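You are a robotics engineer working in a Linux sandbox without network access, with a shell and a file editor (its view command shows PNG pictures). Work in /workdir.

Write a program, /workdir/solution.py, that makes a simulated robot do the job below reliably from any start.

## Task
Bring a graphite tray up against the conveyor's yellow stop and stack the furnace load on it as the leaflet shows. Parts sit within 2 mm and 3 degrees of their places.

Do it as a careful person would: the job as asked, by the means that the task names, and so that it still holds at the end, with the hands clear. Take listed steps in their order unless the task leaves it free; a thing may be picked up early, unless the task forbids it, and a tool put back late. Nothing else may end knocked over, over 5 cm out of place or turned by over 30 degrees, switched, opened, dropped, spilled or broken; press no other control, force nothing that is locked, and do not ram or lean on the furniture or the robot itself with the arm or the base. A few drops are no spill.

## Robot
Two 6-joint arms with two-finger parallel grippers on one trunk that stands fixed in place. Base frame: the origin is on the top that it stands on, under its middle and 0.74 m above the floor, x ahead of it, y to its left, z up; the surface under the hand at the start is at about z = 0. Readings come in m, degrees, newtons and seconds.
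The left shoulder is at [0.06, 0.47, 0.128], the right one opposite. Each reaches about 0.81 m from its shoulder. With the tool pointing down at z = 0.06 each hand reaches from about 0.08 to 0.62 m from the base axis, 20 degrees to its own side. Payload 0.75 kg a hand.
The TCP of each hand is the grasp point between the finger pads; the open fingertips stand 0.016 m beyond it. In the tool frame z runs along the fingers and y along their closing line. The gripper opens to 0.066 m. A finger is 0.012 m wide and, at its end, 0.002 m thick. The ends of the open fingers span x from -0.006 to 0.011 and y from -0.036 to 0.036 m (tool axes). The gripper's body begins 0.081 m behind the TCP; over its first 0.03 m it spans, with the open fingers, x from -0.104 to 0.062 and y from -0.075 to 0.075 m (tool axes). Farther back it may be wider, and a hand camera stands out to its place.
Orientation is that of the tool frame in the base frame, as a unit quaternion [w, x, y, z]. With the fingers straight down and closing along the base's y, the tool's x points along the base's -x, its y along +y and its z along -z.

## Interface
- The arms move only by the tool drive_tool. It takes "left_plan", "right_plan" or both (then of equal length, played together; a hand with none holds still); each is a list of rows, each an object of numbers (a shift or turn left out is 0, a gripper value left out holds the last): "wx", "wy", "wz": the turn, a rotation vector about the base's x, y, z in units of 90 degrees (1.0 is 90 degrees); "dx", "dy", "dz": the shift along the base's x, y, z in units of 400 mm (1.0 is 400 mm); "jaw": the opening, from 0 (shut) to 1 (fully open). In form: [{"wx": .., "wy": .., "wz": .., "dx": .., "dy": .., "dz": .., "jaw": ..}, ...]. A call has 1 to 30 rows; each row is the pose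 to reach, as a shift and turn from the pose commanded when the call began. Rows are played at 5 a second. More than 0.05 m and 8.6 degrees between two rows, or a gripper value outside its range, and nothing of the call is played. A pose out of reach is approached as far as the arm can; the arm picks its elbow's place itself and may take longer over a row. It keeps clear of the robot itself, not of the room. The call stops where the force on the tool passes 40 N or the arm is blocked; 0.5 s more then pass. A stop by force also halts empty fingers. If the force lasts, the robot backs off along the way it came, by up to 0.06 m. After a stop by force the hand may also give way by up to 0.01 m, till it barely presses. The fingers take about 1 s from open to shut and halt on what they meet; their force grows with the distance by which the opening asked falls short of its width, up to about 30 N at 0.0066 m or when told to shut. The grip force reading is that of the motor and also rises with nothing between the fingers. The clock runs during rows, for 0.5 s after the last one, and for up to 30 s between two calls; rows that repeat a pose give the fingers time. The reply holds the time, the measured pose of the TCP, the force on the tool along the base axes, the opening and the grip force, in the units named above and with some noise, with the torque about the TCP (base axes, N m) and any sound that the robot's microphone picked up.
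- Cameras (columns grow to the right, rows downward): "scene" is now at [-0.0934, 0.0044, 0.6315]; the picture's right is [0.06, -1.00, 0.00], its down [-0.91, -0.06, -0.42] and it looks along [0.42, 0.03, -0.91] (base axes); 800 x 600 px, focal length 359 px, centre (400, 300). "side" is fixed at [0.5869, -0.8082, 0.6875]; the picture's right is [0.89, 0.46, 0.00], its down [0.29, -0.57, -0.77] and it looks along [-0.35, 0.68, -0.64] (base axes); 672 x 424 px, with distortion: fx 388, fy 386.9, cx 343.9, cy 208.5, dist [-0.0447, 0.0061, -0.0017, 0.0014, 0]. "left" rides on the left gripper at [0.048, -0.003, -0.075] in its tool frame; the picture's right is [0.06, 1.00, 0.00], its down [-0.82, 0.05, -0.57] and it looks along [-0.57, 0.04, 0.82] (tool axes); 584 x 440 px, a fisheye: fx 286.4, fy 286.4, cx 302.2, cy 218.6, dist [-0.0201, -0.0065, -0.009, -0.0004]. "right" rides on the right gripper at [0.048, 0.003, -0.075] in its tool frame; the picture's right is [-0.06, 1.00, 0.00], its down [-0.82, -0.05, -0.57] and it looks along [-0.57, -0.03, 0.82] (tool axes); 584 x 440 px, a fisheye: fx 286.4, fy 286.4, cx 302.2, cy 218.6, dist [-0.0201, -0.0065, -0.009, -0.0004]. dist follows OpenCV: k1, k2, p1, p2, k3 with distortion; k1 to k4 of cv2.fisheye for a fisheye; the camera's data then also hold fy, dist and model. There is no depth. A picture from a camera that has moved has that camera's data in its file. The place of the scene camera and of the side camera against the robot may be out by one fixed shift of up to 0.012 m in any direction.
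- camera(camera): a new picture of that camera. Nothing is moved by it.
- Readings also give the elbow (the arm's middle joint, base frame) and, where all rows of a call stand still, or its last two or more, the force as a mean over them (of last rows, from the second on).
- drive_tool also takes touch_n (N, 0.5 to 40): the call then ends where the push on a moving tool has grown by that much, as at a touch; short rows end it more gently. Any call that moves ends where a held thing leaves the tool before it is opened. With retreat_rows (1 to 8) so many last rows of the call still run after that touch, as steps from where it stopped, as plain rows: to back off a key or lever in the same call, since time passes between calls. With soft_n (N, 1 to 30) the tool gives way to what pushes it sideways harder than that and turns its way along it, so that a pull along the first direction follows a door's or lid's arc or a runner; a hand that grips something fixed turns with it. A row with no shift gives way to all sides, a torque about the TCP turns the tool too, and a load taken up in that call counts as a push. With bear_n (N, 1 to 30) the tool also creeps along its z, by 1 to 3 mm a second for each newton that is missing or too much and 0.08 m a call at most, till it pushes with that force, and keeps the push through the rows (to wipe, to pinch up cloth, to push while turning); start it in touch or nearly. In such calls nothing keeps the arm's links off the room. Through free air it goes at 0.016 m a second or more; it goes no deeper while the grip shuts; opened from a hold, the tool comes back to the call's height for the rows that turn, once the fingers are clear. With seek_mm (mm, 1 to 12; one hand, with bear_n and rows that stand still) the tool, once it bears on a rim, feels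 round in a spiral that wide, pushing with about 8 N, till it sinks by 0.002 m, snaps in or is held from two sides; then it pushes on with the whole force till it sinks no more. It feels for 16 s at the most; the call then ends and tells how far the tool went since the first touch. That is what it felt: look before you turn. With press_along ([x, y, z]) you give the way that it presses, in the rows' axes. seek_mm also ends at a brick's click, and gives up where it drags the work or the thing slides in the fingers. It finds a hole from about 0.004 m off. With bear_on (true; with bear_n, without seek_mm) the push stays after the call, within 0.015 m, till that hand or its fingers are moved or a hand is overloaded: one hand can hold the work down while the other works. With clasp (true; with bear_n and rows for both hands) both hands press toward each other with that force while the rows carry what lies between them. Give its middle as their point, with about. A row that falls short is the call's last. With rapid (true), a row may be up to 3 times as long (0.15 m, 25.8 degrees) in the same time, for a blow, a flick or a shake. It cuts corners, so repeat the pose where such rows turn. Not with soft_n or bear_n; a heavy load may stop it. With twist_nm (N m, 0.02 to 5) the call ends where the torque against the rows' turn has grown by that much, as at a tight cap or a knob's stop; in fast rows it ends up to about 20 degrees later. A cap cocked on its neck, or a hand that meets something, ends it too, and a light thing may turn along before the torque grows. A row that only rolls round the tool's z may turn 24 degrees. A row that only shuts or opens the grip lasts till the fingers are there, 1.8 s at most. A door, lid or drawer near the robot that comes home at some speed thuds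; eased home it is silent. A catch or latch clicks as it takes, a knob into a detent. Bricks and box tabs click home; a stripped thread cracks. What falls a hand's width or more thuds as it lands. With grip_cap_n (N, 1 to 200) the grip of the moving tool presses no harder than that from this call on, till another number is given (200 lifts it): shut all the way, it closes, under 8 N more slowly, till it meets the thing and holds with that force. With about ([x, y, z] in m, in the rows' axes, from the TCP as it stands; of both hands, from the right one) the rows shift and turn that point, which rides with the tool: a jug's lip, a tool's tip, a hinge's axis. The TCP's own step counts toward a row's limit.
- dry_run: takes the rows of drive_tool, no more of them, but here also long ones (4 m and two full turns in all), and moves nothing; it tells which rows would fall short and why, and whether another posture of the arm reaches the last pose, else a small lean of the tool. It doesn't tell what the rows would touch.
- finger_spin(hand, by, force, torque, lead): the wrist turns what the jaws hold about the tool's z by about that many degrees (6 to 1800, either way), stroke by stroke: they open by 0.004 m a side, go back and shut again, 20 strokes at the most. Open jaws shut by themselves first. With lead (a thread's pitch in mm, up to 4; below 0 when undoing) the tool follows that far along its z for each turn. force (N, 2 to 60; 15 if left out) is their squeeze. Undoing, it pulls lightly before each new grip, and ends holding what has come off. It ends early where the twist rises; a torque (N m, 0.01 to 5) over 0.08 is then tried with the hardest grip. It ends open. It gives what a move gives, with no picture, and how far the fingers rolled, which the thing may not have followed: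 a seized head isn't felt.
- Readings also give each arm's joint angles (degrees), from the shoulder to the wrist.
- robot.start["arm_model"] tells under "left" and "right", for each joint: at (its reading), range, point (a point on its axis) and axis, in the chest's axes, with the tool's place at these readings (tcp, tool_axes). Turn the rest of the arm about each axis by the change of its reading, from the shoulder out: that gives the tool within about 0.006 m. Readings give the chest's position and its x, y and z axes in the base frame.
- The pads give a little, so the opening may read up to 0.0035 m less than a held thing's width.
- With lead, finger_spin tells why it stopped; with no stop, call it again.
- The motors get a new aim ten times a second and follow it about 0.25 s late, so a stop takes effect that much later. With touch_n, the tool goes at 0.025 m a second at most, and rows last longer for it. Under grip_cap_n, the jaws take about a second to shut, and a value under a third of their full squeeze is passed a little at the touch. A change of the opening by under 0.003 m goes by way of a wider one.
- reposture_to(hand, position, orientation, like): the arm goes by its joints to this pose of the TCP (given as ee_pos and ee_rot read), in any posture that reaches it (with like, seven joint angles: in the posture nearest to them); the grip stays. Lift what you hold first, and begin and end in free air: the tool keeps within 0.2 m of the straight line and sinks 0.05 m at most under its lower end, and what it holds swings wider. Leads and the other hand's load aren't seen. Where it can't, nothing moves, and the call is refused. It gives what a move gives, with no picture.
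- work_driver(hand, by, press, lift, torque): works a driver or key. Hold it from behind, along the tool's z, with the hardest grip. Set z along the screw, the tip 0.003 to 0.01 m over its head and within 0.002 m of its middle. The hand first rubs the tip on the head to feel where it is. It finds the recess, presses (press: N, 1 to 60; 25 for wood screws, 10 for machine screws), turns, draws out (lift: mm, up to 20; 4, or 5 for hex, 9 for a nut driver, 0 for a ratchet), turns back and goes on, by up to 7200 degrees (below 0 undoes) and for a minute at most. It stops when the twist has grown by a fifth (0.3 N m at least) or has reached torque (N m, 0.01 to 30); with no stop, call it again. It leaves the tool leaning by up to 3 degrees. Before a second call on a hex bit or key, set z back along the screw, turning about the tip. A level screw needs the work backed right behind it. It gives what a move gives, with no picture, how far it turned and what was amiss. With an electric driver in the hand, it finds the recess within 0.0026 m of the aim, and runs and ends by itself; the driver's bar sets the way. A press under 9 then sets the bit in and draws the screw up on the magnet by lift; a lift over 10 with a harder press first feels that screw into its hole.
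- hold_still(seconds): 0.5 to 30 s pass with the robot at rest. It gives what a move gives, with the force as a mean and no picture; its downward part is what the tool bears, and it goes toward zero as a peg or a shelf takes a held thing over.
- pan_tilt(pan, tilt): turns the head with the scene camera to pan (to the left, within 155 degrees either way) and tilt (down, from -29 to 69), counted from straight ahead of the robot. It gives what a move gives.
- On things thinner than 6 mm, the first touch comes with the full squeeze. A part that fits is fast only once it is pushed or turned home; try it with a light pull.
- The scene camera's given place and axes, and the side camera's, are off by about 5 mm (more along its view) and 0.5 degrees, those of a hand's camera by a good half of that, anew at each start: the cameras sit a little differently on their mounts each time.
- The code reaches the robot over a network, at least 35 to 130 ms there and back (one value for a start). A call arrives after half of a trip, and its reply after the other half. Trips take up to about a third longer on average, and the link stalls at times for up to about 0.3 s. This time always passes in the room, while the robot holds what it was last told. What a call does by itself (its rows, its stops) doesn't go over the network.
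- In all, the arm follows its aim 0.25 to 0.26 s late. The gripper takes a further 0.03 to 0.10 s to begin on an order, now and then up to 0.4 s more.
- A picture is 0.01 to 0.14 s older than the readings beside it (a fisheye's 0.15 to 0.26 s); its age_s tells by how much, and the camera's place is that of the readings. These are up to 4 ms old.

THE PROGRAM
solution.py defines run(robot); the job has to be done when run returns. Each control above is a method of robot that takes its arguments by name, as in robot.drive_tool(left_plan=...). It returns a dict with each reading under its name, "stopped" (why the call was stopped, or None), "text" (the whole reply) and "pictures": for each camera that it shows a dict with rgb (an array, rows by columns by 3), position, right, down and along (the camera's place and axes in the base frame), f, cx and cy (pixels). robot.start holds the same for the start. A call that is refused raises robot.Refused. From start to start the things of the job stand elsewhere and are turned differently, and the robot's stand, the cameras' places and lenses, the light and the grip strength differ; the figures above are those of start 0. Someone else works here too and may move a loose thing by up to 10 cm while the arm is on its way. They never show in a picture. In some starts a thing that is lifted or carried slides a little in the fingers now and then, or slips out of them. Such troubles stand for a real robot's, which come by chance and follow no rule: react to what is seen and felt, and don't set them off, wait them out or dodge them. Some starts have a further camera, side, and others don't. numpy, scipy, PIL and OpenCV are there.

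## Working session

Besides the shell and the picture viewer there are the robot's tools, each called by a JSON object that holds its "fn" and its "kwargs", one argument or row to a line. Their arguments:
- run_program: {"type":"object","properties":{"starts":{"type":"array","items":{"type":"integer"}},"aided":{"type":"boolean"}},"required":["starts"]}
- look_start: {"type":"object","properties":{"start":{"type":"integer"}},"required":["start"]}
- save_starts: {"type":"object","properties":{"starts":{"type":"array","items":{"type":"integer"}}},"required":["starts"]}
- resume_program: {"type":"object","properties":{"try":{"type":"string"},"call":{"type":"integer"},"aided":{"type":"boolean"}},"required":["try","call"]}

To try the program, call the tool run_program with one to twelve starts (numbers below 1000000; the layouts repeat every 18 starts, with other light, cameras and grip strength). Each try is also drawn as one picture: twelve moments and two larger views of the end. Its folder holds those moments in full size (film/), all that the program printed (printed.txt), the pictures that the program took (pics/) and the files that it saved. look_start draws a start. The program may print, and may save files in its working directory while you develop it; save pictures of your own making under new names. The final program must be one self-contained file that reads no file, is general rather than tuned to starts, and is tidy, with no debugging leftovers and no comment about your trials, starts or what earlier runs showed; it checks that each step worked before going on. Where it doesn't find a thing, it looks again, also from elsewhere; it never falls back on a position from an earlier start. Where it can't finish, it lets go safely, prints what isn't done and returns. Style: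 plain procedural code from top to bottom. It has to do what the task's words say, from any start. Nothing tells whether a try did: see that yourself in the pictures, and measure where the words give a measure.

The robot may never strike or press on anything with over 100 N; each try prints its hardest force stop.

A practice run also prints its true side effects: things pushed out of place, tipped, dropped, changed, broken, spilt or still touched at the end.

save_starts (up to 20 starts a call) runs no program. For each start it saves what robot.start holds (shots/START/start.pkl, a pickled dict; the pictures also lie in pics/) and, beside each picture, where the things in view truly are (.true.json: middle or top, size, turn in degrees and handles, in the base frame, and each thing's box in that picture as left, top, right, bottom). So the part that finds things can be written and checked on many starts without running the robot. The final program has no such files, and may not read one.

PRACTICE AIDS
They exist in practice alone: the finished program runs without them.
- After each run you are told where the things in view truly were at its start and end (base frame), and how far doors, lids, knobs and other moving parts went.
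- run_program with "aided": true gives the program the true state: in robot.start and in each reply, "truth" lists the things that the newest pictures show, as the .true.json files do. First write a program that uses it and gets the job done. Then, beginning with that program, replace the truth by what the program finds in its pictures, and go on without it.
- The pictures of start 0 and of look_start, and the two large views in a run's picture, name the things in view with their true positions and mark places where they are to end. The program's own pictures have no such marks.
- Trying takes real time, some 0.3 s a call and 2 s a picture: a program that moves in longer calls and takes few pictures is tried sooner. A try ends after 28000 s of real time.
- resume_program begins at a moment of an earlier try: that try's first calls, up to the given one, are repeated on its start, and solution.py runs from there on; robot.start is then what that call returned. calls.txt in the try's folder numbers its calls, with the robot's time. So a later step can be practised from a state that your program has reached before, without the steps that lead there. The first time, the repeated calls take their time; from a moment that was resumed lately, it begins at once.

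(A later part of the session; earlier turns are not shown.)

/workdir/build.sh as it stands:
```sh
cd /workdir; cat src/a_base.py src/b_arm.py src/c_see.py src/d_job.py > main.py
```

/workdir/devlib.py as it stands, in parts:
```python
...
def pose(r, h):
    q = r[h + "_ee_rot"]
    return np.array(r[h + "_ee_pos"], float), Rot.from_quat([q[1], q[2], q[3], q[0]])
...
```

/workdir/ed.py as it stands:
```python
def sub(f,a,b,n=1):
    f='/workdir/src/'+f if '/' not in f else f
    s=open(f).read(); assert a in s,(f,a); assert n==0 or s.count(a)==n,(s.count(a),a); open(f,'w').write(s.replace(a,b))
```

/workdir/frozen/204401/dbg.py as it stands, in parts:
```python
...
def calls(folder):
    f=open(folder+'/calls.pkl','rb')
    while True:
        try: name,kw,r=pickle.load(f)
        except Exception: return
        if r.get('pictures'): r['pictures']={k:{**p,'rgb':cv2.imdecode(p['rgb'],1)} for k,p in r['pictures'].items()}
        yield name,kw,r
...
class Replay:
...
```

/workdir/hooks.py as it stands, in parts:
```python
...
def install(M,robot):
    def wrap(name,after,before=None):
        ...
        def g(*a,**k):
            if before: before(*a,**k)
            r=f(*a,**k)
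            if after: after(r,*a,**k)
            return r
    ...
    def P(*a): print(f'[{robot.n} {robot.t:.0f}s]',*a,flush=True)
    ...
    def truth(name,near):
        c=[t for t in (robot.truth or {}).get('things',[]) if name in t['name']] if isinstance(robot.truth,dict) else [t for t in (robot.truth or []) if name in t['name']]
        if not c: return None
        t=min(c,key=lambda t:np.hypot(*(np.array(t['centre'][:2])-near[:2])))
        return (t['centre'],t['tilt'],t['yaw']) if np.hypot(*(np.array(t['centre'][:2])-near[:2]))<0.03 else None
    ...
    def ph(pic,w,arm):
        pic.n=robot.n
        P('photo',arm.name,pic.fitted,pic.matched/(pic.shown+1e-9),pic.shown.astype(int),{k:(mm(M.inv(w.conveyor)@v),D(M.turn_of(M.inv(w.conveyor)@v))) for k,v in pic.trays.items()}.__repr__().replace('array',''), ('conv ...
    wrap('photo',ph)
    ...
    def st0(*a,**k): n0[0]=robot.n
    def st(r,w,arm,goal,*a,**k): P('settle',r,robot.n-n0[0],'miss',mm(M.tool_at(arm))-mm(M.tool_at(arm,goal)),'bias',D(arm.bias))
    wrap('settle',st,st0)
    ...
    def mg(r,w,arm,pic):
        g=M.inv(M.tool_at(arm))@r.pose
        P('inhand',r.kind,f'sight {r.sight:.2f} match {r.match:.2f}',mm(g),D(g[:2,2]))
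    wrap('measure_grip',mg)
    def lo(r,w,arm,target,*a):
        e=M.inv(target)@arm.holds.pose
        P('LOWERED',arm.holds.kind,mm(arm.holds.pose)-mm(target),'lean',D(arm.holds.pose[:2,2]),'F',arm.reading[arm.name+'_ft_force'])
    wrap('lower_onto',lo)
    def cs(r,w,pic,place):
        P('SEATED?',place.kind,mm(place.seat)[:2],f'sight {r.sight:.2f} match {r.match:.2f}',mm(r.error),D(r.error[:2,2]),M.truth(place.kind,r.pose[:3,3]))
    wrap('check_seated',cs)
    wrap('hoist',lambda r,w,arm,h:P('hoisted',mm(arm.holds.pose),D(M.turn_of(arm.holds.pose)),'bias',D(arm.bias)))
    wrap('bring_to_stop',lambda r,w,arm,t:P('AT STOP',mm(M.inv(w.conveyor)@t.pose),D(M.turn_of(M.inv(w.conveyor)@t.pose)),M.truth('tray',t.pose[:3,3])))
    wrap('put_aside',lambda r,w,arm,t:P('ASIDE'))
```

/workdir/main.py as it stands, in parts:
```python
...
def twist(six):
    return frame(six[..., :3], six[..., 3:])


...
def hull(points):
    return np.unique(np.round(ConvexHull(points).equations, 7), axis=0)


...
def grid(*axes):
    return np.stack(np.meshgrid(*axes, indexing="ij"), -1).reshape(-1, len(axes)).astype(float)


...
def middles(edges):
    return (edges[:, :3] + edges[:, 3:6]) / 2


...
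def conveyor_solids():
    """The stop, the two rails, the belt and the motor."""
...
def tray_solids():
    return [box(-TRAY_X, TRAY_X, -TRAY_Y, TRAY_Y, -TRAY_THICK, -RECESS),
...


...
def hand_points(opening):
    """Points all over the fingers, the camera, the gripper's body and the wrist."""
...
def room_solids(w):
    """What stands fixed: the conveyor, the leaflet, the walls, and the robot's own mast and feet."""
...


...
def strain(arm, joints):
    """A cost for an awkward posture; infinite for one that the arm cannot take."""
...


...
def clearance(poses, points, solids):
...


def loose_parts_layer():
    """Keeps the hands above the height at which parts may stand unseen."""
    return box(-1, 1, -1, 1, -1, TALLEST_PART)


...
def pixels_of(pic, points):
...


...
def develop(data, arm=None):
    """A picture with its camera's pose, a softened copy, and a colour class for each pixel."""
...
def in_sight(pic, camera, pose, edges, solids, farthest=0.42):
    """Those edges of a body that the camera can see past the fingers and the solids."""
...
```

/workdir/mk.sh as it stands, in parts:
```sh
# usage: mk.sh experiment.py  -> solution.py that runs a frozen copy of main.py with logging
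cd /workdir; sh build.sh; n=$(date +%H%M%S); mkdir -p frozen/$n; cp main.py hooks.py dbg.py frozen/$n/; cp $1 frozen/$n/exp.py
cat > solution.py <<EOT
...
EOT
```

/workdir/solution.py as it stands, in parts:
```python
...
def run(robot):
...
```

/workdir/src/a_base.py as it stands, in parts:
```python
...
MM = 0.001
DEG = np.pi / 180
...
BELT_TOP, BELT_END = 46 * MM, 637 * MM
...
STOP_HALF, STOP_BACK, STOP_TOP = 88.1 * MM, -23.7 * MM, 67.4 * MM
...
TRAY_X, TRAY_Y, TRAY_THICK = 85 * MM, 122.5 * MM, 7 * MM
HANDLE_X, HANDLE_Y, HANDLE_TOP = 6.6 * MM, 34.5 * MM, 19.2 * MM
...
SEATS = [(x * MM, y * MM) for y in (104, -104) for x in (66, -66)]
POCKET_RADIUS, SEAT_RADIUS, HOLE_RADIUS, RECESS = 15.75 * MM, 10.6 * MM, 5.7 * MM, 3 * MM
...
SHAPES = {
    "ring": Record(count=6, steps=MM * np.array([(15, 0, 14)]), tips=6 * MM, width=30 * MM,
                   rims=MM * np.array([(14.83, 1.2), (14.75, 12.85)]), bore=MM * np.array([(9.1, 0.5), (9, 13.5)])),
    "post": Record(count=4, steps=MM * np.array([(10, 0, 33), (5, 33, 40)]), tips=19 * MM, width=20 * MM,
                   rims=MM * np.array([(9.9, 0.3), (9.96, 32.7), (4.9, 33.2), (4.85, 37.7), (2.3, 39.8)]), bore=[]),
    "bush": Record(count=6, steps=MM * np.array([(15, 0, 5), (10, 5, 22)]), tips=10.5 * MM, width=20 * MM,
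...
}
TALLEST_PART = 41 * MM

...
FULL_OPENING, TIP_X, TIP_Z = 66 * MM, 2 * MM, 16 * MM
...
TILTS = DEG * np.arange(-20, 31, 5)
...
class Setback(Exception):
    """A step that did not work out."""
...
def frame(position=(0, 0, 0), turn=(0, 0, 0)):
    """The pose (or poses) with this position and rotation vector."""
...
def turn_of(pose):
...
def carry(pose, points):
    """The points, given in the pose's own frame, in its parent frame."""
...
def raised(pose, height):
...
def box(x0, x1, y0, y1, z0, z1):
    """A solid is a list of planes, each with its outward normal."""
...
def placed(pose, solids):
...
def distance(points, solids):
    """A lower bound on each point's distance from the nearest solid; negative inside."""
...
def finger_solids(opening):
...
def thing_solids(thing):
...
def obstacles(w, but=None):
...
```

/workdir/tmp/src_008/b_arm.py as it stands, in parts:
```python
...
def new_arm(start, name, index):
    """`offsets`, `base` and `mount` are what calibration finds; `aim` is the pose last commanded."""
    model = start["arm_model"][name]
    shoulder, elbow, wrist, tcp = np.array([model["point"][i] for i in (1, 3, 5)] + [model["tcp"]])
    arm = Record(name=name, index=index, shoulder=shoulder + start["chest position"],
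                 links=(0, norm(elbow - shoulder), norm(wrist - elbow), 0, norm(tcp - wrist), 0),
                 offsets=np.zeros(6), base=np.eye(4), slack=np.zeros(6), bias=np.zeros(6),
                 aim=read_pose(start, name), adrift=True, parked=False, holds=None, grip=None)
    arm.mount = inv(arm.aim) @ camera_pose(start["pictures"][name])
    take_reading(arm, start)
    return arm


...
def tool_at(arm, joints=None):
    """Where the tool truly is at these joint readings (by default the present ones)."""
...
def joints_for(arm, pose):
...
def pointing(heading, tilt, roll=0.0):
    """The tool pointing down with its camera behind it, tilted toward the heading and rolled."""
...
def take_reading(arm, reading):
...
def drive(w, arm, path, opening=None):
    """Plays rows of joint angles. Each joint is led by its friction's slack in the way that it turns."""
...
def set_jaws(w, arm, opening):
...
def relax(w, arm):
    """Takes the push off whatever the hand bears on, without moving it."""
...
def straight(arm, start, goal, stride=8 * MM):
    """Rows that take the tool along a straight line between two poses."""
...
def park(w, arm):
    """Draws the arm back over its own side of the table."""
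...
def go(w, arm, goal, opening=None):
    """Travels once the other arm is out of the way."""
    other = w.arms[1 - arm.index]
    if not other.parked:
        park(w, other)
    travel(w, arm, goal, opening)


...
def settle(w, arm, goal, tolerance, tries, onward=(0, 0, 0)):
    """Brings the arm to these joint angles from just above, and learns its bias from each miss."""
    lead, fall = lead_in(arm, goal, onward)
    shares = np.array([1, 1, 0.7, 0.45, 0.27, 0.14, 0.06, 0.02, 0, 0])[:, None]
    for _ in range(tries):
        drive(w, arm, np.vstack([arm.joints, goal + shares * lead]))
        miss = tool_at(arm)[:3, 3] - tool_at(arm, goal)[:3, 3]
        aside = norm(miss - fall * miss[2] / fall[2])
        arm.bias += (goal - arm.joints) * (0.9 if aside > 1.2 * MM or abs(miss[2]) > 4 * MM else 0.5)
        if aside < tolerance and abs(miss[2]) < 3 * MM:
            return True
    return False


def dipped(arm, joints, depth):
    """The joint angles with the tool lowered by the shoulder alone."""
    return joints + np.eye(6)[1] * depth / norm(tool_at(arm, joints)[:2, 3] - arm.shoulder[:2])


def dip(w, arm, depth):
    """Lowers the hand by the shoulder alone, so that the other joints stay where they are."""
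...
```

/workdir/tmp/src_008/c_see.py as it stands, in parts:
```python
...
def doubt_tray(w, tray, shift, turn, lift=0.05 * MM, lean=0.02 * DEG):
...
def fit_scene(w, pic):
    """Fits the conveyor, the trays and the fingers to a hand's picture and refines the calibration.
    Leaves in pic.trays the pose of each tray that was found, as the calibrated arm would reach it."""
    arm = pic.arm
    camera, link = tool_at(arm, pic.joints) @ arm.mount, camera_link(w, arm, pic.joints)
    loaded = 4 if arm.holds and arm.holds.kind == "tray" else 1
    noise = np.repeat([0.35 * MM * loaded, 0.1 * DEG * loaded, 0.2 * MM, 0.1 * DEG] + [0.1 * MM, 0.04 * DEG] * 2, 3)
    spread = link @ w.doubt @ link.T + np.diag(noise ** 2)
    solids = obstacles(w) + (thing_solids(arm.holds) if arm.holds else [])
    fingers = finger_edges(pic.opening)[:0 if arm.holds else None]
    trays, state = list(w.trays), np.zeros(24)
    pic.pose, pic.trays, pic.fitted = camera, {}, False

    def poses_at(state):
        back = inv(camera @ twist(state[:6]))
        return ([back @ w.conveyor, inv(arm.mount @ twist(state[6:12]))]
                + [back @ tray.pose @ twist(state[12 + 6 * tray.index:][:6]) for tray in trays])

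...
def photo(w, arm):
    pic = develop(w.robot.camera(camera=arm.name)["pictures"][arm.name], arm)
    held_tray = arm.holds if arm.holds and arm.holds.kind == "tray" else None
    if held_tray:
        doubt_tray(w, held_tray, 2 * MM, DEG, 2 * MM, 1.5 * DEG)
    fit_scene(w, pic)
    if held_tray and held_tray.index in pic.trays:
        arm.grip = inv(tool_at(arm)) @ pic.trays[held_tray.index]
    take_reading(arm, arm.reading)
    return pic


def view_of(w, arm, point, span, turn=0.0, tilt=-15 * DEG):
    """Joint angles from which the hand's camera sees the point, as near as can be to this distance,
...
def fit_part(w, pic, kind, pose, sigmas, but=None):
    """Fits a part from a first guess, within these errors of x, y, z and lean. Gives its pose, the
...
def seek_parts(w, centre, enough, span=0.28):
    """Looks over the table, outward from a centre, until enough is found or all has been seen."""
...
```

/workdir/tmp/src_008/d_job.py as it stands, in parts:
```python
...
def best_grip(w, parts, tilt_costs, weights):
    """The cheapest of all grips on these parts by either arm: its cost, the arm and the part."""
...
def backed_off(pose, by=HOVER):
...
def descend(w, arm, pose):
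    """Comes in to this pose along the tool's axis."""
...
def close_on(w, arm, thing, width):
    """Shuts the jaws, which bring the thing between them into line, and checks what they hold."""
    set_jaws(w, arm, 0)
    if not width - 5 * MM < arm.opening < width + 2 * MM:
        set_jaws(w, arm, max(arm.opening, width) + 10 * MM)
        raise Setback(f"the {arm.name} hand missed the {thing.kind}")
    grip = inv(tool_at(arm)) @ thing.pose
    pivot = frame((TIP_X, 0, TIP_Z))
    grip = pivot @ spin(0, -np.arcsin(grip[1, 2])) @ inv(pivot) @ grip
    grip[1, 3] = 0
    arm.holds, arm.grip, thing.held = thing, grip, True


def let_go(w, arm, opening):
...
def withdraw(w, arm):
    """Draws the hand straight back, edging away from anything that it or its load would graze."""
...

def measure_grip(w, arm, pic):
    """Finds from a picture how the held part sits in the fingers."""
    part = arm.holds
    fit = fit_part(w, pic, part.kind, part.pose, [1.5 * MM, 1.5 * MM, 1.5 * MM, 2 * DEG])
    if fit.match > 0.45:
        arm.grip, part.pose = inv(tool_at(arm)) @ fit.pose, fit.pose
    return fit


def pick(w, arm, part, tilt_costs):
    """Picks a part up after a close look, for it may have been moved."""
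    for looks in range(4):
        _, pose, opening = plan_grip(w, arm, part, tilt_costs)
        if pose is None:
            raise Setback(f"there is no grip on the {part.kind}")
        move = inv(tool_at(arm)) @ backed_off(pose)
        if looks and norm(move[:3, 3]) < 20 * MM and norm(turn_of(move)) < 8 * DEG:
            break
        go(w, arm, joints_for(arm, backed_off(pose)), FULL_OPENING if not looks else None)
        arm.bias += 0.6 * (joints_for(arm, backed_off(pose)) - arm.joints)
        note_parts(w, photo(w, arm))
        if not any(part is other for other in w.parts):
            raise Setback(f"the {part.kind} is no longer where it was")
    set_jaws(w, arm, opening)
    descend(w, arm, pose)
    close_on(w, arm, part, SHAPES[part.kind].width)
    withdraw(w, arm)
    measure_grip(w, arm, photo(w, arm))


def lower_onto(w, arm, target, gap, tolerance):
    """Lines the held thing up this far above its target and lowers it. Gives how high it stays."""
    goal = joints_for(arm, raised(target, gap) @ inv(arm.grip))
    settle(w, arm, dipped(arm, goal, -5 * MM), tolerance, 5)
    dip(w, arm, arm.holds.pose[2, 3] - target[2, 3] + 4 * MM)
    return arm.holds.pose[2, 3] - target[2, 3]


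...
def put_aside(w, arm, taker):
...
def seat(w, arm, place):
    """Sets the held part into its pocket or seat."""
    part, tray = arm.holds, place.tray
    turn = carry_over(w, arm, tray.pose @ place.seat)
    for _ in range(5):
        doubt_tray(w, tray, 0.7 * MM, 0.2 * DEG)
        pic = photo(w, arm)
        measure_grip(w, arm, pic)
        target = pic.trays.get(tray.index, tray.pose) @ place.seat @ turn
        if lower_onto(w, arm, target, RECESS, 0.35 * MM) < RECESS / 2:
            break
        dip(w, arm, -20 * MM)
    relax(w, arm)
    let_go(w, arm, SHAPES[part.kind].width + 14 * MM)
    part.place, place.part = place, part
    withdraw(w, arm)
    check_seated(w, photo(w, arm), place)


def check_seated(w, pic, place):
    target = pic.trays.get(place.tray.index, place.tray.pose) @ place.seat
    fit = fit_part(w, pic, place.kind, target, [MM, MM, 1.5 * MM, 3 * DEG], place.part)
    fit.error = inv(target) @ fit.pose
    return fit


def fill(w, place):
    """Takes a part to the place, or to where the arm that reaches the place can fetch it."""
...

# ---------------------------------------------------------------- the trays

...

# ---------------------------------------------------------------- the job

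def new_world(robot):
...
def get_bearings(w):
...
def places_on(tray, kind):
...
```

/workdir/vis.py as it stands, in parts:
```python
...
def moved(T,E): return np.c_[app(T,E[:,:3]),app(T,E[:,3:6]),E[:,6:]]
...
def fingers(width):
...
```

View /workdir/tmp/m.png

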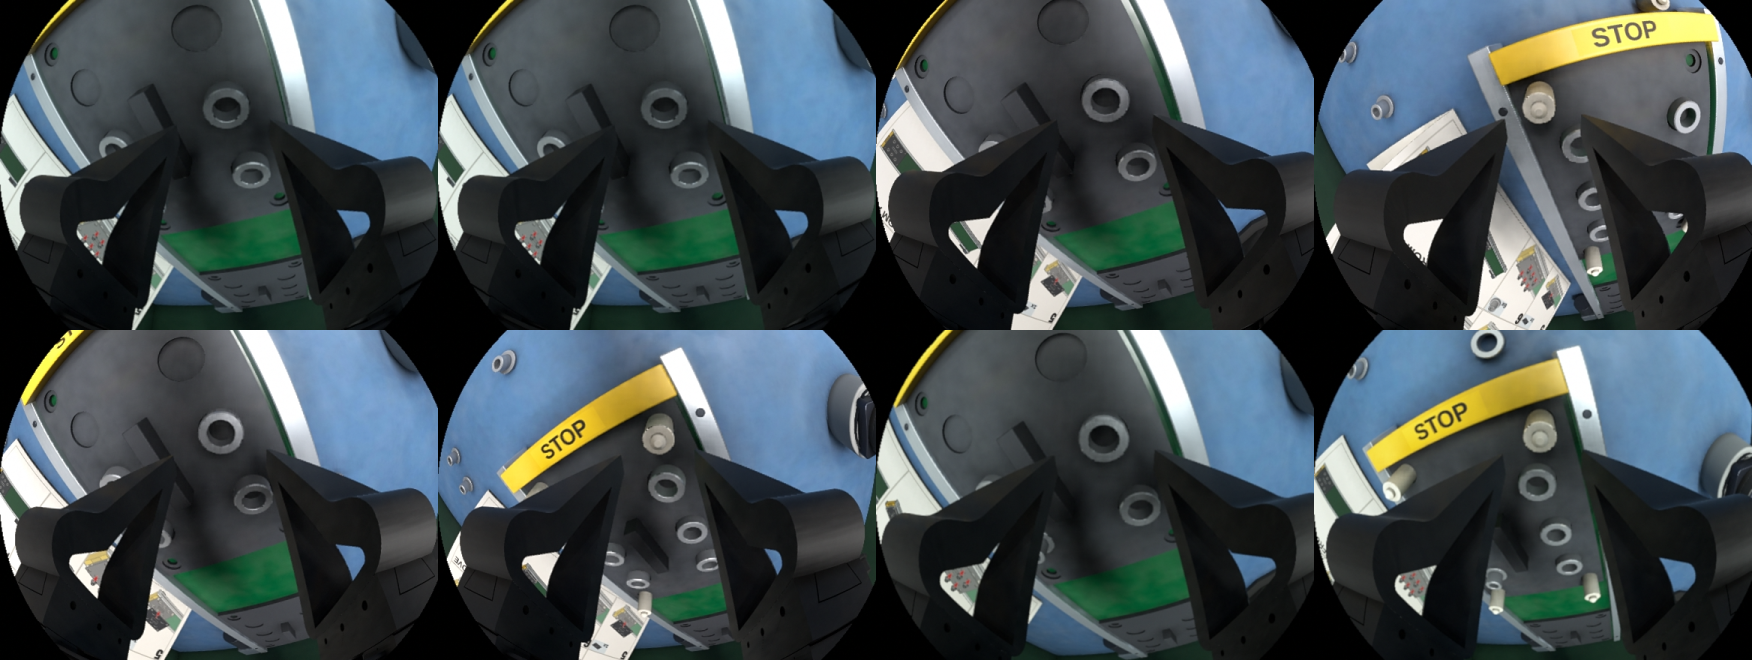

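```bash
cd /workdir; python - <<'E'
import dbg
last=None
for i,(n,kw,r) in enumerate(dbg.calls('runs/008_start0')):
    if n=='camera' and last is None: last=1; print(r.keys())
    if r.get('stopped'): print(i,n,r['text'][:900]); print(len(kw.get('right_plan',[])))
E
tail -12 runs/008_start0/log.txt | cut -c1-250; cat runs/008_start0/printed.txt | tail -5; grep -n "post" runs/008_start*/log.txt | grep -c SEATED;  grep -B28 -A3 "SEATED? post.*match 0.[0-5]" runs/008_start*/log.txt | cut -c1-200 | tail -36
```

```text
dict_keys(['stopped', 'text', 'taken', 'truth', 'pictures'])
161 drive_tool t: 357.0
left_ee_pos: [0.3291, 0.4694, 0.228]
left_ee_rot: [-0.015, 0.049, 0.999, -0.003]
left_ft_force: [0.1, 0.1, -0.6]
left_moment: [0.02, 0.01, 0.0]
left_grip_width: 0.0662
left_finger_force: 0.0
left_joint angles: [0.0, -15.9, 0.0, 106.9, 0.2, 90.8, -5.7]
left_elbow: [0.036, 0.4683, 0.4329]
right_ee_pos: [0.2939, -0.1376, 0.1226]
right_ee_rot: [-0.036, -0.443, 0.895, 0.041]
right_ft_force: [4.1, 5.2, -0.4]
right_moment: [-0.07, 0.14, 0.02]
right_grip_width: 0.0001
right_finger_force: 22.8
right_joint angles: [52.0, 12.8, 0.0, 93.9, 6.2, 75.1, -2.5]
right_elbow: [0.1353, -0.3743, 0.409]
right joints allow a turn about the tool's z of: [170.0, -170.0]
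chest position: [-0.0, 0.0001, 0.1278]
chest axes: [[1.0, 0.0, 0.0], [0.0, 1.0, 0.0], [0.0, 0.0, 1.0]]
head pan, tilt: [3.7, 65.3]
stopped in row 10 (right hand): the held thing left the tool; the commanded pose is now the measured one
16
[158 351s] CLOSED ring 28.7 29.9 grip [ 2.27  0.   22.15] [ 0.  0. -1.]
[160 354s] photo right True [0.92 0.   0.7 ] [70  0 21] {} 
[160 354s] inhand ring sight 0.59 match 0.78 [ 1.73 -0.03 21.12] [ 1.43 -0.29]
[161 357s] SETBACK the right arm was stopped (stopped in row 10 (right hand): the held thing left the tool; the commanded pose is now the measured one)
[161 357s] 
right_joint angles: [52.0, 12.8, 0.0, 93.9, 6.2, 75.1, -2.5]
right_elbow: [0.1353, -0.3743, 0.409]
right joints allow a turn about the tool's z of: [170.0, -170.0]
chest position: [-0.0, 0.0001, 0.1278]
chest axes: [[1.0, 0.0, 0.0], [0.0, 1.0, 0.0], [0.0, 0.0, 1.0]]
head pan, tilt: [3.7, 65.3]
stopped in row 10 (right hand): the held thing left the tool; the commanded pose is now the measured one
head pan, tilt: [3.7, 65.3]
stopped in row 10 (right hand): the held thing left the tool; the commanded pose is now the measured one

11
runs/008_start2/log.txt-[229 527s] parts bbbbbbppprrrrrr
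runs/008_start2/log.txt-[231 532s] settle True 1 miss [ 0.57  0.32 -0.39] bias [-0.03 -0.76 -0.68 -0.11  0.15  0.18]
runs/008_start2/log.txt-[233 536s] descend miss [-0.01 -0.43  1.81] [-0.05  0.14  0.06]
runs/008_start2/log.txt-[234 537s] CLOSED post 18.3 32.6 grip [12.65  0.   34.91] [-0.42 -0.   -0.91]
runs/008_start2/log.txt-[236 540s] photo right False [0.98 0.  ] [23  0] {} 
runs/008_start2/log.txt-[236 540s] inhand post sight 0.57 match 0.72 [12.05  0.32 33.88] [-24.55  -0.37]
runs/008_start2/log.txt-[237 546s] travel right [236.04 128.38 120.72] q [ 74. -38.  39.  -2.  65.   3.] miss [-0.06  0.72 -0.53 -0.22  0.48  0.25]
runs/008_start2/log.txt-[238 546s] photo right True [0.81 0.   0.75 0.84] [79  0 80 34] {0: (([  3.37, 122.38,  52.92]), ([-0.29,  0.34,  0.13]))} 
runs/008_start2/log.txt-[238 546s] inhand post sight 0.57 match 0.76 [12.28  0.27 32.9 ] [-23.36  -0.34]
runs/008_start2/log.txt-[243 560s] settle False 5 miss [ 0.22  0.51 -2.1 ] bias [ 0.04 -1.16 -0.71  0.06  0.08  0.  ]
runs/008_start2/log.txt-[244 562s] LOWERED post [0.59 0.11 2.  ] lean [0.37 0.23] F [-2.1, -4.0, 5.4]
runs/008_start2/log.txt-[246 565s] photo right True [0.71 0.   0.64 0.87] [55  0 30 45] {} 
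runs/008_start2/log.txt-[246 565s] inhand post sight 0.56 match 0.69 [12.21  0.22 32.37] [-23.05  -0.3 ]
runs/008_start2/log.txt-[247 568s] settle True 1 miss [-0.12  0.17  2.96] bias [ 0.06 -1.01 -0.72 -0.07  0.1   0.04]
runs/008_start2/log.txt-[248 570s] LOWERED post [-0.02 -0.05  2.83] lean [0.56 0.02] F [-2.4, -5.5, 6.4]
runs/008_start2/log.txt-[250 572s] photo right True [0.74 0.   0.63 0.89] [54  0 29 48] {} 
runs/008_start2/log.txt-[250 572s] inhand post sight 0.56 match 0.71 [12.28  0.25 31.45] [-22.25  -0.36]
runs/008_start2/log.txt-[255 587s] settle False 5 miss [-1.09 -0.6  -1.03] bias [ 0.03 -0.93 -0.9   0.01  0.06 -0.07]
runs/008_start2/log.txt-[256 589s] LOWERED post [-1.13  0.09  3.37] lean [0.44 0.16] F [-1.4, -3.7, 8.2]
runs/008_start2/log.txt-[258 591s] photo right True [0.77 0.   0.67 0.88] [55  0 28 49] {} 
runs/008_start2/log.txt-[258 591s] inhand post sight 0.57 match 0.72 [12.3   0.21 31.89] [-22.99  -0.24]
runs/008_start2/log.txt-[262 603s] settle True 4 miss [ 0.07  0.19 -0.49] bias [ 0.02 -1.09 -0.56  0.12 -0.12  0.01]
runs/008_start2/log.txt-[263 605s] LOWERED post [0.73 2.95 5.89] lean [ 0.06 -0.65] F [1.2, 1.9, 10.5]
runs/008_start2/log.txt-[265 607s] photo right True [0.81 0.   0.66 0.89] [58  0 42 48] {} 
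runs/008_start2/log.txt-[265 607s] inhand post sight 0.57 match 0.72 [12.33  0.21 31.58] [-22.6  -0.3]
runs/008_start2/log.txt-[270 622s] settle False 5 miss [ 0.51  0.62 -0.53] bias [ 0.04 -1.13 -0.6   0.02 -0.13 -0.18]
runs/008_start2/log.txt-[271 624s] LOWERED post [0.98 1.87 6.22] lean [ 0.05 -0.28] F [-1.8, -8.2, 5.9]
runs/008_start2/log.txt-[276 632s] photo right True [0.88 0.71 0.66 0.93] [104  77  68  71] {0: (([  3.23, 122.27,  53.22]), ([-0.23,  0.25, -0.24])), 1: (([  0.32, 490.13,  52.8 ]), ([-0.04,  0.04, -
runs/008_start2/log.txt:[276 632s] SEATED? post [-66. 104.] sight 1.00 match 0.15 [-0.19 -0.56 -0.94] [0.61 2.16] ([0.228, 0.116, 0.063], 89, -13.0)
runs/008_start2/log.txt-[276 632s] PICK right post [ 436.88 -122.56   -0.99] None
runs/008_start2/log.txt-[277 638s] travel right [ 438.81 -122.03   84.01] q [ 42. -43.  53.   1.  82.  23.] miss [-0.03 -0.08 -0.42 -0.15 -0.3  -0.06]
runs/008_start2/log.txt-[278 638s] photo right True [0.84 0.8  0.88] [81 77 37] {} 
```

```bash
cd /workdir; python - <<'E'
from ed import sub
# ---- arm
sub('b_arm.py','''    for _ in range(tries):
        drive(w, arm, np.vstack([arm.joints, goal + shares * lead]))
        miss = tool_at(arm)[:3, 3] - tool_at(arm, goal)[:3, 3]
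        aside = norm(miss - fall * miss[2] / fall[2])
        arm.bias += (goal - arm.joints) * (0.9 if aside > 1.2 * MM or abs(miss[2]) > 4 * MM else 0.5)
        if aside < tolerance and abs(miss[2]) < 3 * MM:
            return True
    return False
''','''    for done in range(tries):
        drive(w, arm, np.vstack([arm.joints, goal + shares * lead]))
        miss = tool_at(arm)[:3, 3] - tool_at(arm, goal)[:3, 3]
        aside = norm(miss - fall * miss[2] / fall[2])
        arm.bias += (goal - arm.joints) * (0.8 if aside > 2 * MM or abs(miss[2]) > 5 * MM else 1 / (done + 1.6))
        if aside < tolerance * (1 + done / 5) and abs(miss[2]) < 3.5 * MM:
            return
''')
sub('b_arm.py','''def dipped(''','''def shift_tool(w, arm, shift, stride=4 * MM):
    here = tool_at(arm)
    drive(w, arm, straight(arm, here, frame(shift) @ here, stride))


def dipped(''')
sub('b_arm.py','parked=False, holds=None, grip=None)','parked=False, holds=None, grip=None, grasp=None)')
# ---- photo
sub('c_see.py','''    held_tray = arm.holds if arm.holds and arm.holds.kind == "tray" else None
    if held_tray:
        doubt_tray(w, held_tray, 2 * MM, DEG, 2 * MM, 1.5 * DEG)
    fit_scene(w, pic)
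    if held_tray and held_tray.index in pic.trays:
        arm.grip = inv(tool_at(arm)) @ pic.trays[held_tray.index]
    take_reading(arm, arm.reading)
    return pic
''','''    carriers = [other for other in w.arms if other.holds and other.holds.kind == "tray"]
    for other in carriers:
        doubt_tray(w, other.holds, 3 * MM, DEG, 2 * MM, 1.5 * DEG)
    fit_scene(w, pic)
    for other in carriers:
        if other.holds.index in pic.trays:
            other.grip = inv(tool_at(other)) @ pic.trays[other.holds.index]
    for other in w.arms:
        take_reading(other, other.reading)
    return pic
''')
sub('c_see.py','''    solids = obstacles(w) + (thing_solids(arm.holds) if arm.holds else [])
''','''    other = w.arms[1 - arm.index]
    solids = obstacles(w) + placed(tool_at(other), finger_solids(other.opening))
    solids += [solid for holder in w.arms if holder.holds for solid in thing_solids(holder.holds)]
''')
s=open('src/d_job.py').read()
s=s.replace('''    arm.holds, arm.grip, thing.held = thing, grip, True
''','''    arm.holds, arm.grip, arm.grasp, thing.held = thing, grip, grip, True
''')
a=s.index('def measure_grip'); b=s.index('def pick(')
s=s[:a]+'''def measure_grip(w, arm, pic):
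    """Finds from a picture how the held part sits in the fingers. A picture is least sure of
    distance, so the height at which the part was gripped counts as much, unless it has slid."""
    part, tool = arm.holds, tool_at(arm)
    sigmas = [2.5 * MM, 2.5 * MM, 2.5 * MM, 4 * DEG]
    fit = fit_part(w, pic, part.kind, part.pose, sigmas)
    if fit.match < 0.62:
        pads = tool @ frame((TIP_X, 0, TIP_Z - 4 * MM))
        slides = [pads @ frame((x * MM, 0, z * MM), (0, turn * DEG, 0)) @ inv(pads)
                  for x, z, turn in product((-5, 0, 5), (0, 5), (-14, 0, 14))]
        fit = max([fit] + [fit_part(w, pic, part.kind, slide @ part.pose, sigmas) for slide in slides], key=lambda f: f.evidence)
    if fit.match < 0.5:
        raise Setback(f"the {part.kind} cannot be made out in the fingers")
    middle = (0, 0, SHAPES[part.kind].tips + 4 * MM)
    sight = carry(fit.pose, middle) - pic.pose[:3, 3]
    rise = (carry(fit.pose, middle) - carry(tool @ arm.grasp, middle)) @ fit.pose[:3, 2]
    if abs(rise) > 2.2 * MM:
        arm.grasp, rise = inv(tool) @ fit.pose, 0
    part.pose = frame(-0.5 * rise * sight / (sight @ fit.pose[:3, 2])) @ fit.pose
    arm.grip = inv(tool) @ part.pose
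    return fit


'''+s[b:]
s=s.replace('''    """Picks a part up after a close look, for it may have been moved."""
    for looks''','''    """Picks a part up after a close look, for it may have been moved."""
    kind = part.kind
    for looks''')
s=s.replace('''        if not any(part is other for other in w.parts):
            raise Setback(f"the {part.kind} is no longer where it was")''','''        if part.kind != kind or not any(part is other for other in w.parts):
            raise Setback(f"the {kind} is no longer where it was")''')
s=s.replace("settle(w, arm, dipped(arm, goal, -5 * MM), tolerance, 5)","settle(w, arm, dipped(arm, goal, -5 * MM), tolerance, 8)")
s=s.replace('''RECESS, 0.35 * MM) < RECESS / 2:
            break
        dip(w, arm, -20 * MM)
''','''RECESS, 0.35 * MM) < 0.4 * RECESS:
            break
        shift_tool(w, arm, (0, 0, 20 * MM))
''')
s=s.replace("[MM, MM, 1.5 * MM, 3 * DEG], place.part)","[1.5 * MM, 1.5 * MM, 1.5 * MM, 4 * DEG], place.part)")
a=s.index('# ---------------------------------------------------------------- the trays'); b=s.index('# ---------------------------------------------------------------- the job')
s=s[:a]+'''def make_room(w):
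    """Moves the parts that the finished stack would put out of reach."""
    stack = placed(w.conveyor, [box(-TRAY_X, TRAY_X, 0, 2 * TRAY_Y, 0, STACK_TOP)])
    anywhere, bare = [0 * TILTS, 0 * TILTS], Record(**{**vars(w), "parts": [], "reserved": stack})
    for part in list(w.parts):
        if part.kind != "ring" and distance([part.pose[:3, 3]], stack)[0] < 0.11 and best_grip(bare, [part], anywhere, [0])[0] > 5:
            _, arm, _ = best_grip(w, [part], anywhere, [0])
            if arm:
                pick(w, arm, part, 0 * TILTS)
                put_aside(w, arm, w.arms[1])


# ---------------------------------------------------------------- the trays
# The left hand carries them. It sees little past its load, so the right hand's camera guides it.

def stand_watch(w):
    """Sets the right hand where it sees the stop and is out of the left hand's way."""
    right = w.arms[1]
    wary = Record(**{**vars(w), "reserved": placed(w.conveyor, [box(-0.12, 0.12, -0.01, BELT_END, 0, 0.6)])})
    joints = view_of(wary, right, carry(w.conveyor, (0, 0.05, STOP_TOP + 0.01)), 0.25, 30 * DEG, 7 * DEG)[1]
    if joints is None:
        raise Setback("the right hand has no view of the stop")
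    go(w, right, joints, FULL_OPENING)
    right.parked = True


def take_tray(w, arm, tray):
    """Grips a tray across the middle of its handle."""
    grip = raised(pointing(-90 * DEG, 0.0), 6 * MM) @ frame((-TIP_X, 0, -TIP_Z))
    go(w, arm, joints_for(arm, backed_off(tray.pose @ grip)), FULL_OPENING)
    doubt_tray(w, tray, 3 * MM, DEG)
    pic = photo(w, arm)
    if tray.index not in pic.trays:
        raise Setback("the tray is no longer where it was")
    set_jaws(w, arm, 2 * HANDLE_X + 18 * MM)
    descend(w, arm, pic.trays[tray.index] @ grip)
    close_on(w, arm, tray, 2 * HANDLE_X)


def guide(w, arm, pose, stride=8 * MM):
    """Takes the held tray straight to this pose, learning how far its weight bends the arm."""
    goal = joints_for(arm, pose @ inv(arm.grip))
    drive(w, arm, np.vstack([straight(arm, tool_at(arm), tool_at(arm, goal), stride), goal]))
    arm.bias += 0.7 * (goal - arm.joints)


def sight_tray(w, tray, place):
    """Measures the tray from the watching hand. Gives where the place, set on the conveyor, lies."""
    pic = photo(w, w.arms[1])
    if tray.index not in pic.trays:
        raise Setback("the tray cannot be made out")
    return pic.conveyor @ place


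def tray_error(target, tray):
    """How far the tray's worst corner is from its place: across the belt, along it, and in height."""
    corners = np.c_[SEATS, np.zeros(4)]
    return np.abs(carry(inv(target) @ tray.pose, corners) - corners).max(0)


def carry_tray(w, tray, place, height):
    """Brings a tray to this height above a place, which is given in the conveyor's frame."""
    left = w.arms[0]
    stand_watch(w)
    take_tray(w, left, tray)
    start, above = tray.pose, raised(w.conveyor @ place, height)
    guide(w, left, raised(start, 18 * MM), 4 * MM)
    guide(w, left, raised(start, max(25 * MM, above[2, 3] - start[2, 3])), 4 * MM)
    guide(w, left, above)


def release_tray(w, tray):
    left, right = w.arms
    relax(w, left)
    let_go(w, left, 2 * HANDLE_X + 24 * MM)
    withdraw(w, left)
    doubt_tray(w, tray, 2 * MM, DEG, 2 * MM, DEG)
    photo(w, right)
    photo(w, left)
    right.parked = False


def bring_to_stop(w, tray):
    """Sets the tray down just short of the stop, in the middle of the belt, and pushes it home."""
    left, place, allowance = w.arms[0], frame((0, TRAY_Y, BELT_TOP + TRAY_THICK)), 0.0
    carry_tray(w, tray, place @ frame((0, 10 * MM, 0)), 22 * MM)
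    for _ in range(4):
        lower_onto(w, left, sight_tray(w, tray, place) @ frame((allowance, 3 * MM, 0)), 0, 0.6 * MM)
        shift_tool(w, left, -9 * MM * w.conveyor[:3, 1], 2 * MM)
        target = sight_tray(w, tray, place)
        if tray_error(target, tray)[0] < 1.2 * MM:
            break
        allowance -= 0.6 * (inv(target) @ tray.pose)[0, 3]
        guide(w, left, target @ frame((0, 8 * MM, 15 * MM)), 4 * MM)
    release_tray(w, tray)


def stack_tray(w, tray, lower):
    """Lowers the tray onto the posts, so that their pins come up through its corner holes."""
    left, place = w.arms[0], inv(w.conveyor) @ raised(lower.pose, STOREY)
    carry_tray(w, tray, place, 32 * MM)
    for _ in range(4):
        guide(w, left, raised(sight_tray(w, tray, place), 20 * MM), 4 * MM)
        lower_onto(w, left, sight_tray(w, tray, place), PIN, 0.6 * MM)
        if tray_error(sight_tray(w, tray, place), tray)[2] < 2.5 * MM:
            break
    release_tray(w, tray)


'''+s[b:]
open('src/d_job.py','w').write(s)
sub('a_base.py','TALLEST_PART = 41 * MM','TALLEST_PART, PIN, STOREY, STACK_TOP = 41 * MM, 7 * MM, 37 * MM, 115 * MM')
s=open('hooks.py').read()
s=s.replace("""    wrap('hoist',lambda r,w,arm,h:P('hoisted',mm(arm.holds.pose),D(M.turn_of(arm.holds.pose)),'bias',D(arm.bias)))
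    wrap('bring_to_stop',lambda r,w,arm,t:P(""","""    wrap('guide',lambda r,w,arm,p,*a:P('guided',mm(arm.holds.pose)-mm(p),D(M.turn_of(arm.holds.pose@M.inv(p))),'bias',D(arm.bias)))
    wrap('sight_tray',lambda r,w,t,p:P('SIGHT',mm(M.inv(r)@t.pose),D(M.turn_of(M.inv(r)@t.pose)),'grip',mm(w.arms[0].grip),M.truth('tray',t.pose[:3,3])))
    wrap('release_tray',lambda r,w,t:P(""").replace("'AT STOP'","'TRAY SET'")
s=s.replace("mm(g),D(g[:2,2]))","mm(g),D(g[:2,2]),'grip',mm(arm.grip),'grasp',mm(arm.grasp))")
s=s.replace(" if pic.fitted and arm.holds and arm.holds.kind=='tray' else ''"," if pic.fitted and w.arms[0].holds and w.arms[0].holds.kind=='tray' else ''")
s=s.replace("P('settle',r,robot.n-n0[0]","P('settle',robot.n-n0[0]")
open('hooks.py','w').write(s)
E
cat > exp3.py <<'E'
import numpy as np
def job(M,robot):
    w=M.new_world(robot)
    M.get_bearings(w)
    M.seek_parts(w,w.conveyor[:3,3]+(0,-.1,0),lambda:len(w.parts)>=16)
    lower,upper=sorted(w.trays,key=lambda t:t.pose[1,3])
    try: M.make_room(w)
    except M.Setback as e: M.P('SETBACK',e)
    M.bring_to_stop(w,lower)
    for tray,kind in ((lower,'ring'),(lower,'post'),(upper,'bush')):
        if kind=='bush': M.stack_tray(w,upper,lower)
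        for place in M.places_on(tray,kind):
            for _ in range(4):
                if place.part: break
                try: M.fill(w,place)
                except M.Setback as e:
                    M.P('SETBACK',e)
                    for arm in w.arms:
                        if arm.holds:
                            if arm.opening>0.01: return
                            w.parts=[p for p in w.parts if p is not arm.holds]; M.let_go(w,arm,0.066); M.photo(w,arm)
                        if M.tool_at(arm)[2,3]<0.06: M.withdraw(w,arm)
                    if not M.seek_parts(w,w.conveyor[:3,3]+(0,-.1,0),lambda:any(p.kind==kind and not p.place for p in w.parts)): return
    for arm in w.arms: M.park(w,arm)
    M.P('DONE')
E
sh mk.sh exp3.py; python - <<'E'
import sys; sys.path.insert(0,'/workdir')
import numpy as np, main as M, dbg
np.set_printoptions(suppress=True,precision=3)
r=dbg.Replay('runs/008_start2'); w=M.new_world(r); w.conveyor=M.frame((0.3,-0.0928,0)); w.card=w.conveyor@M.frame((.2,.19,0))
for dy in (0,.05,-.05):
    w.conveyor=M.frame((0.3,-0.0928+dy,0))
    wary = M.Record(**{**vars(w), "reserved": M.placed(w.conveyor, [M.box(-0.12, 0.12, -0.01, M.BELT_END, 0, 0.6)])})
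    c,j=M.view_of(wary,w.arms[1],M.carry(w.conveyor,(0,.05,M.STOP_TOP+.01)),.25,30*M.DEG,7*M.DEG)
    print(c,np.degrees(j)); print(M.inv(w.conveyor)@M.tool_at(w.arms[1],j)@w.arms[1].mount)
E
```

```text
2.3677438465903613 [ 34.456 -87.233 110.717  40.489  51.218 -78.029]
[[-0.999  0.044  0.023 -0.004]
 [ 0.035  0.298  0.954 -0.175]
 [ 0.035  0.954 -0.299  0.186]
 [ 0.     0.     0.     1.   ]]
2.351283999714228 [ 40.474 -79.997 102.591  39.377  49.896 -74.188]
[[-0.999  0.03  -0.021  0.006]
 [-0.011  0.3    0.954 -0.175]
 [ 0.035  0.954 -0.299  0.186]
 [ 0.     0.     0.     1.   ]]
2.383564452159219 [ 26.997 -94.359 117.734  41.017  53.889 -81.721]
[[-0.995  0.06   0.075 -0.016]
 [ 0.09   0.295  0.951 -0.175]
 [ 0.035  0.954 -0.299  0.186]
 [ 0.     0.     0.     1.   ]]
```

```bash
cd /workdir; grep -n "def stand_watch" -A10 src/d_job.py; head -c 400 solution.py; cat > tmp/watch.py <<'E'
import os; os.environ['OMP_NUM_THREADS']='1'
import sys; sys.path.insert(0,'/workdir'); sys.path.insert(0,'/workdir/tmp')
import numpy as np, main as M, dbg, show
from main import MM,DEG,inv,carry,frame,norm
np.set_printoptions(suppress=True,precision=2,linewidth=200)
r=dbg.Replay('runs/008_start2'); w=M.new_world(r); w.conveyor=M.frame((0.3,-0.0928,0)); w.card=w.conveyor@M.frame((.2,.19,0))
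right=w.arms[1]; pic=M.develop(r.start['pictures']['right'],right)
grip=M.raised(M.pointing(-90*DEG,0.0),6*MM)@frame((-M.TIP_X,0,-M.TIP_Z))
tray=w.conveyor@frame((0,M.TRAY_Y,0.09)); 
lh=M.placed(tray@grip,M.finger_solids(0.013))
keep=[M.hull(np.vstack([carry(M.raised(tray,h)@grip,M.hand_points(0.066)) for h in (-0.04,0.08)]))]+M.placed(w.conveyor,[M.box(-.09,.09,0,.25,0,.135)])+M.room_solids(w)+[M.loose_parts_layer()]
out=[]
for x,y,z,h,t in M.grid((-.1,-.05,0),(-.07,-.1,-.13,-.16),(.15,.18,.21,.24),(0,20,40,60,90),(-15,0,15)):
    pose=w.conveyor@frame((x,y,z))@M.pointing(h*DEG,t*DEG)
    j=M.joints_for(right,pose)
    if np.isinf(M.strain(right,j)) or M.clearance(pose,M.hand_points(0.066),keep)<0.035: continue
    cam=pose@right.mount; pic.pose=cam
    sol=M.placed(w.conveyor,M.conveyor_solids())+lh+M.placed(tray,M.tray_solids())
    H=[]
    for p,f,far in ((w.conveyor,M.conveyor_edges,.42),(tray,M.tray_edges,.33)):
        e=M.in_sight(pic,cam,p,f(carry(inv(p),cam[:3,3])),sol,far)
        if len(e)<20: H.append(np.zeros((6,6))); continue
        px=lambda s,pts:M.pixels_of(pic,carry(tray@M.twist(s)@inv(tray)@p,pts))
        z6=np.zeros(6); run=px(z6,e[:,3:6])-px(z6,e[:,:3]); L=norm(run,axis=1)+1e-9; N=run[:,::-1]*(1,-1)/L[:,None]
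        J=np.stack([((px(1e-6*d,M.middles(e))-px(z6,M.middles(e)))*N).sum(1)/1e-6 for d in np.eye(6)],1)
        H.append(J.T@(J*(e[:,7]*np.minimum(1,L/3))[:,None]))
    C=inv(H[0]+np.diag(1/np.square([1e-3]*3+[.2*DEG]*3)))+inv(H[1]+np.diag(1/np.square([3e-3]*3+[1.5*DEG]*3)))
    sd=np.sqrt(np.diag(C))*np.array([1e3]*3+[120]*3)
    out.append((norm(sd[[0,1,5]])+.3*norm(sd[[2,3,4]]),x,y,z,h,t,*sd,*np.degrees(j).round()))
for o in sorted(out)[:14]: print(np.array(o))
E
python tmp/watch.py
```

```text
257:def stand_watch(w):
258-    """Sets the right hand where it sees the stop and is out of the left hand's way."""
259-    right = w.arms[1]
260-    wary = Record(**{**vars(w), "reserved": placed(w.conveyor, [box(-0.12, 0.12, -0.01, BELT_END, 0, 0.6)])})
261-    joints = view_of(wary, right, carry(w.conveyor, (0, 0.05, STOP_TOP + 0.01)), 0.25, 30 * DEG, 7 * DEG)[1]
262-    if joints is None:
263-        raise Setback("the right hand has no view of the stop")
264-    go(w, right, joints, FULL_OPENING)
265-    right.parked = True
266-
267-
import os; os.environ['OMP_NUM_THREADS']='1'; os.environ['OPENBLAS_NUM_THREADS']='1'
import sys, traceback; sys.path.insert(0,'/workdir/frozen/212649')
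import main, hooks, dbg, exp, cv2
cv2.setNumThreads(1)
def run(robot):
    r=dbg.Tap(robot); out=sys.stdout; sys.stdout=open('log.txt','w'); hooks.install(main,r)
    try: exp.job(main,r)
    except Exception: traceback.print_exc(file=sys.stdout)
 [  1.4   -0.05  -0.1    0.21   0.    15.     0.49   0.71   0.84   0.93   0.74   0.44  64.   -88.    94.   -14.    78.    66.  ]
[  1.48   0.    -0.1    0.21   0.    15.     0.75   0.52   0.91   0.65   0.88   0.53  56.   -83.    89.   -13.    76.    58.  ]
[  1.52  -0.05  -0.1    0.24   0.    15.     0.56   0.7    0.88   1.05   0.85   0.5   64.   -88.    88.   -13.    83.    64.  ]
[  1.55   0.    -0.1    0.21   0.     0.     0.59   0.66   0.86   1.09   0.96   0.56  49.   -77.    81.     0.    87.    49.  ]
[  1.59  -0.05  -0.1    0.18   0.    15.     0.5    0.89   0.8    1.08   0.77   0.46  64.   -87.    99.   -14.    72.    67.  ]
[  1.65  -0.05  -0.1    0.21   0.     0.     0.44   0.87   0.9    1.27   1.06   0.46  56.   -83.    87.     0.    86.    56.  ]
[  1.72   0.    -0.1    0.18   0.   -15.     0.48   0.75   0.78   1.19   1.26   0.73  44.   -70.    78.    10.    93.    43.  ]
[  1.77   0.    -0.13   0.24   0.     0.     0.57   0.77   1.04   1.02   1.19   0.74  46.   -82.    80.     0.    92.    46.  ]
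[  1.78   0.    -0.1    0.18   0.     0.     0.88   0.7    0.87   1.     0.99   0.62  49.   -77.    86.     0.    81.    49.  ]
[  1.78   0.    -0.1    0.24   0.     0.     0.55   0.67   0.94   1.42   1.32   0.74  49.   -77.    75.     0.    93.    49.  ]
[  1.85   0.    -0.1    0.24   0.    15.     0.78   0.59   1.04   0.93   1.35   0.8   56.   -83.    83.   -12.    82.    57.  ]
[  1.85  -0.05  -0.1    0.18   0.     0.     0.53   0.98   1.01   1.08   1.29   0.59  56.   -82.    92.     0.    80.    56.  ]
[  1.87  -0.05  -0.1    0.15   0.    15.     0.66   1.12   0.79   1.1    0.76   0.54  64.   -86.   103.   -15.    66.    69.  ]
[  1.88   0.    -0.13   0.21   0.     0.     0.58   0.95   1.04   1.05   1.07   0.74  46.   -82.    85.     0.    86.    46.  ]
```

```bash
cd /workdir; python - <<'E'
from ed import sub
s=open('src/d_job.py').read()
a=s.index('    wary = Record('); b=s.index('    right.parked = True')
s=s[:a]+'''    go(w, right, joints_for(right, w.conveyor @ frame((-0.05, -0.1, 0.21)) @ pointing(0.0, 15 * DEG)), FULL_OPENING)
'''+s[b:]
open('src/d_job.py','w').write(s)
E
sh mk.sh exp3.py
```

```text
(no output)
```

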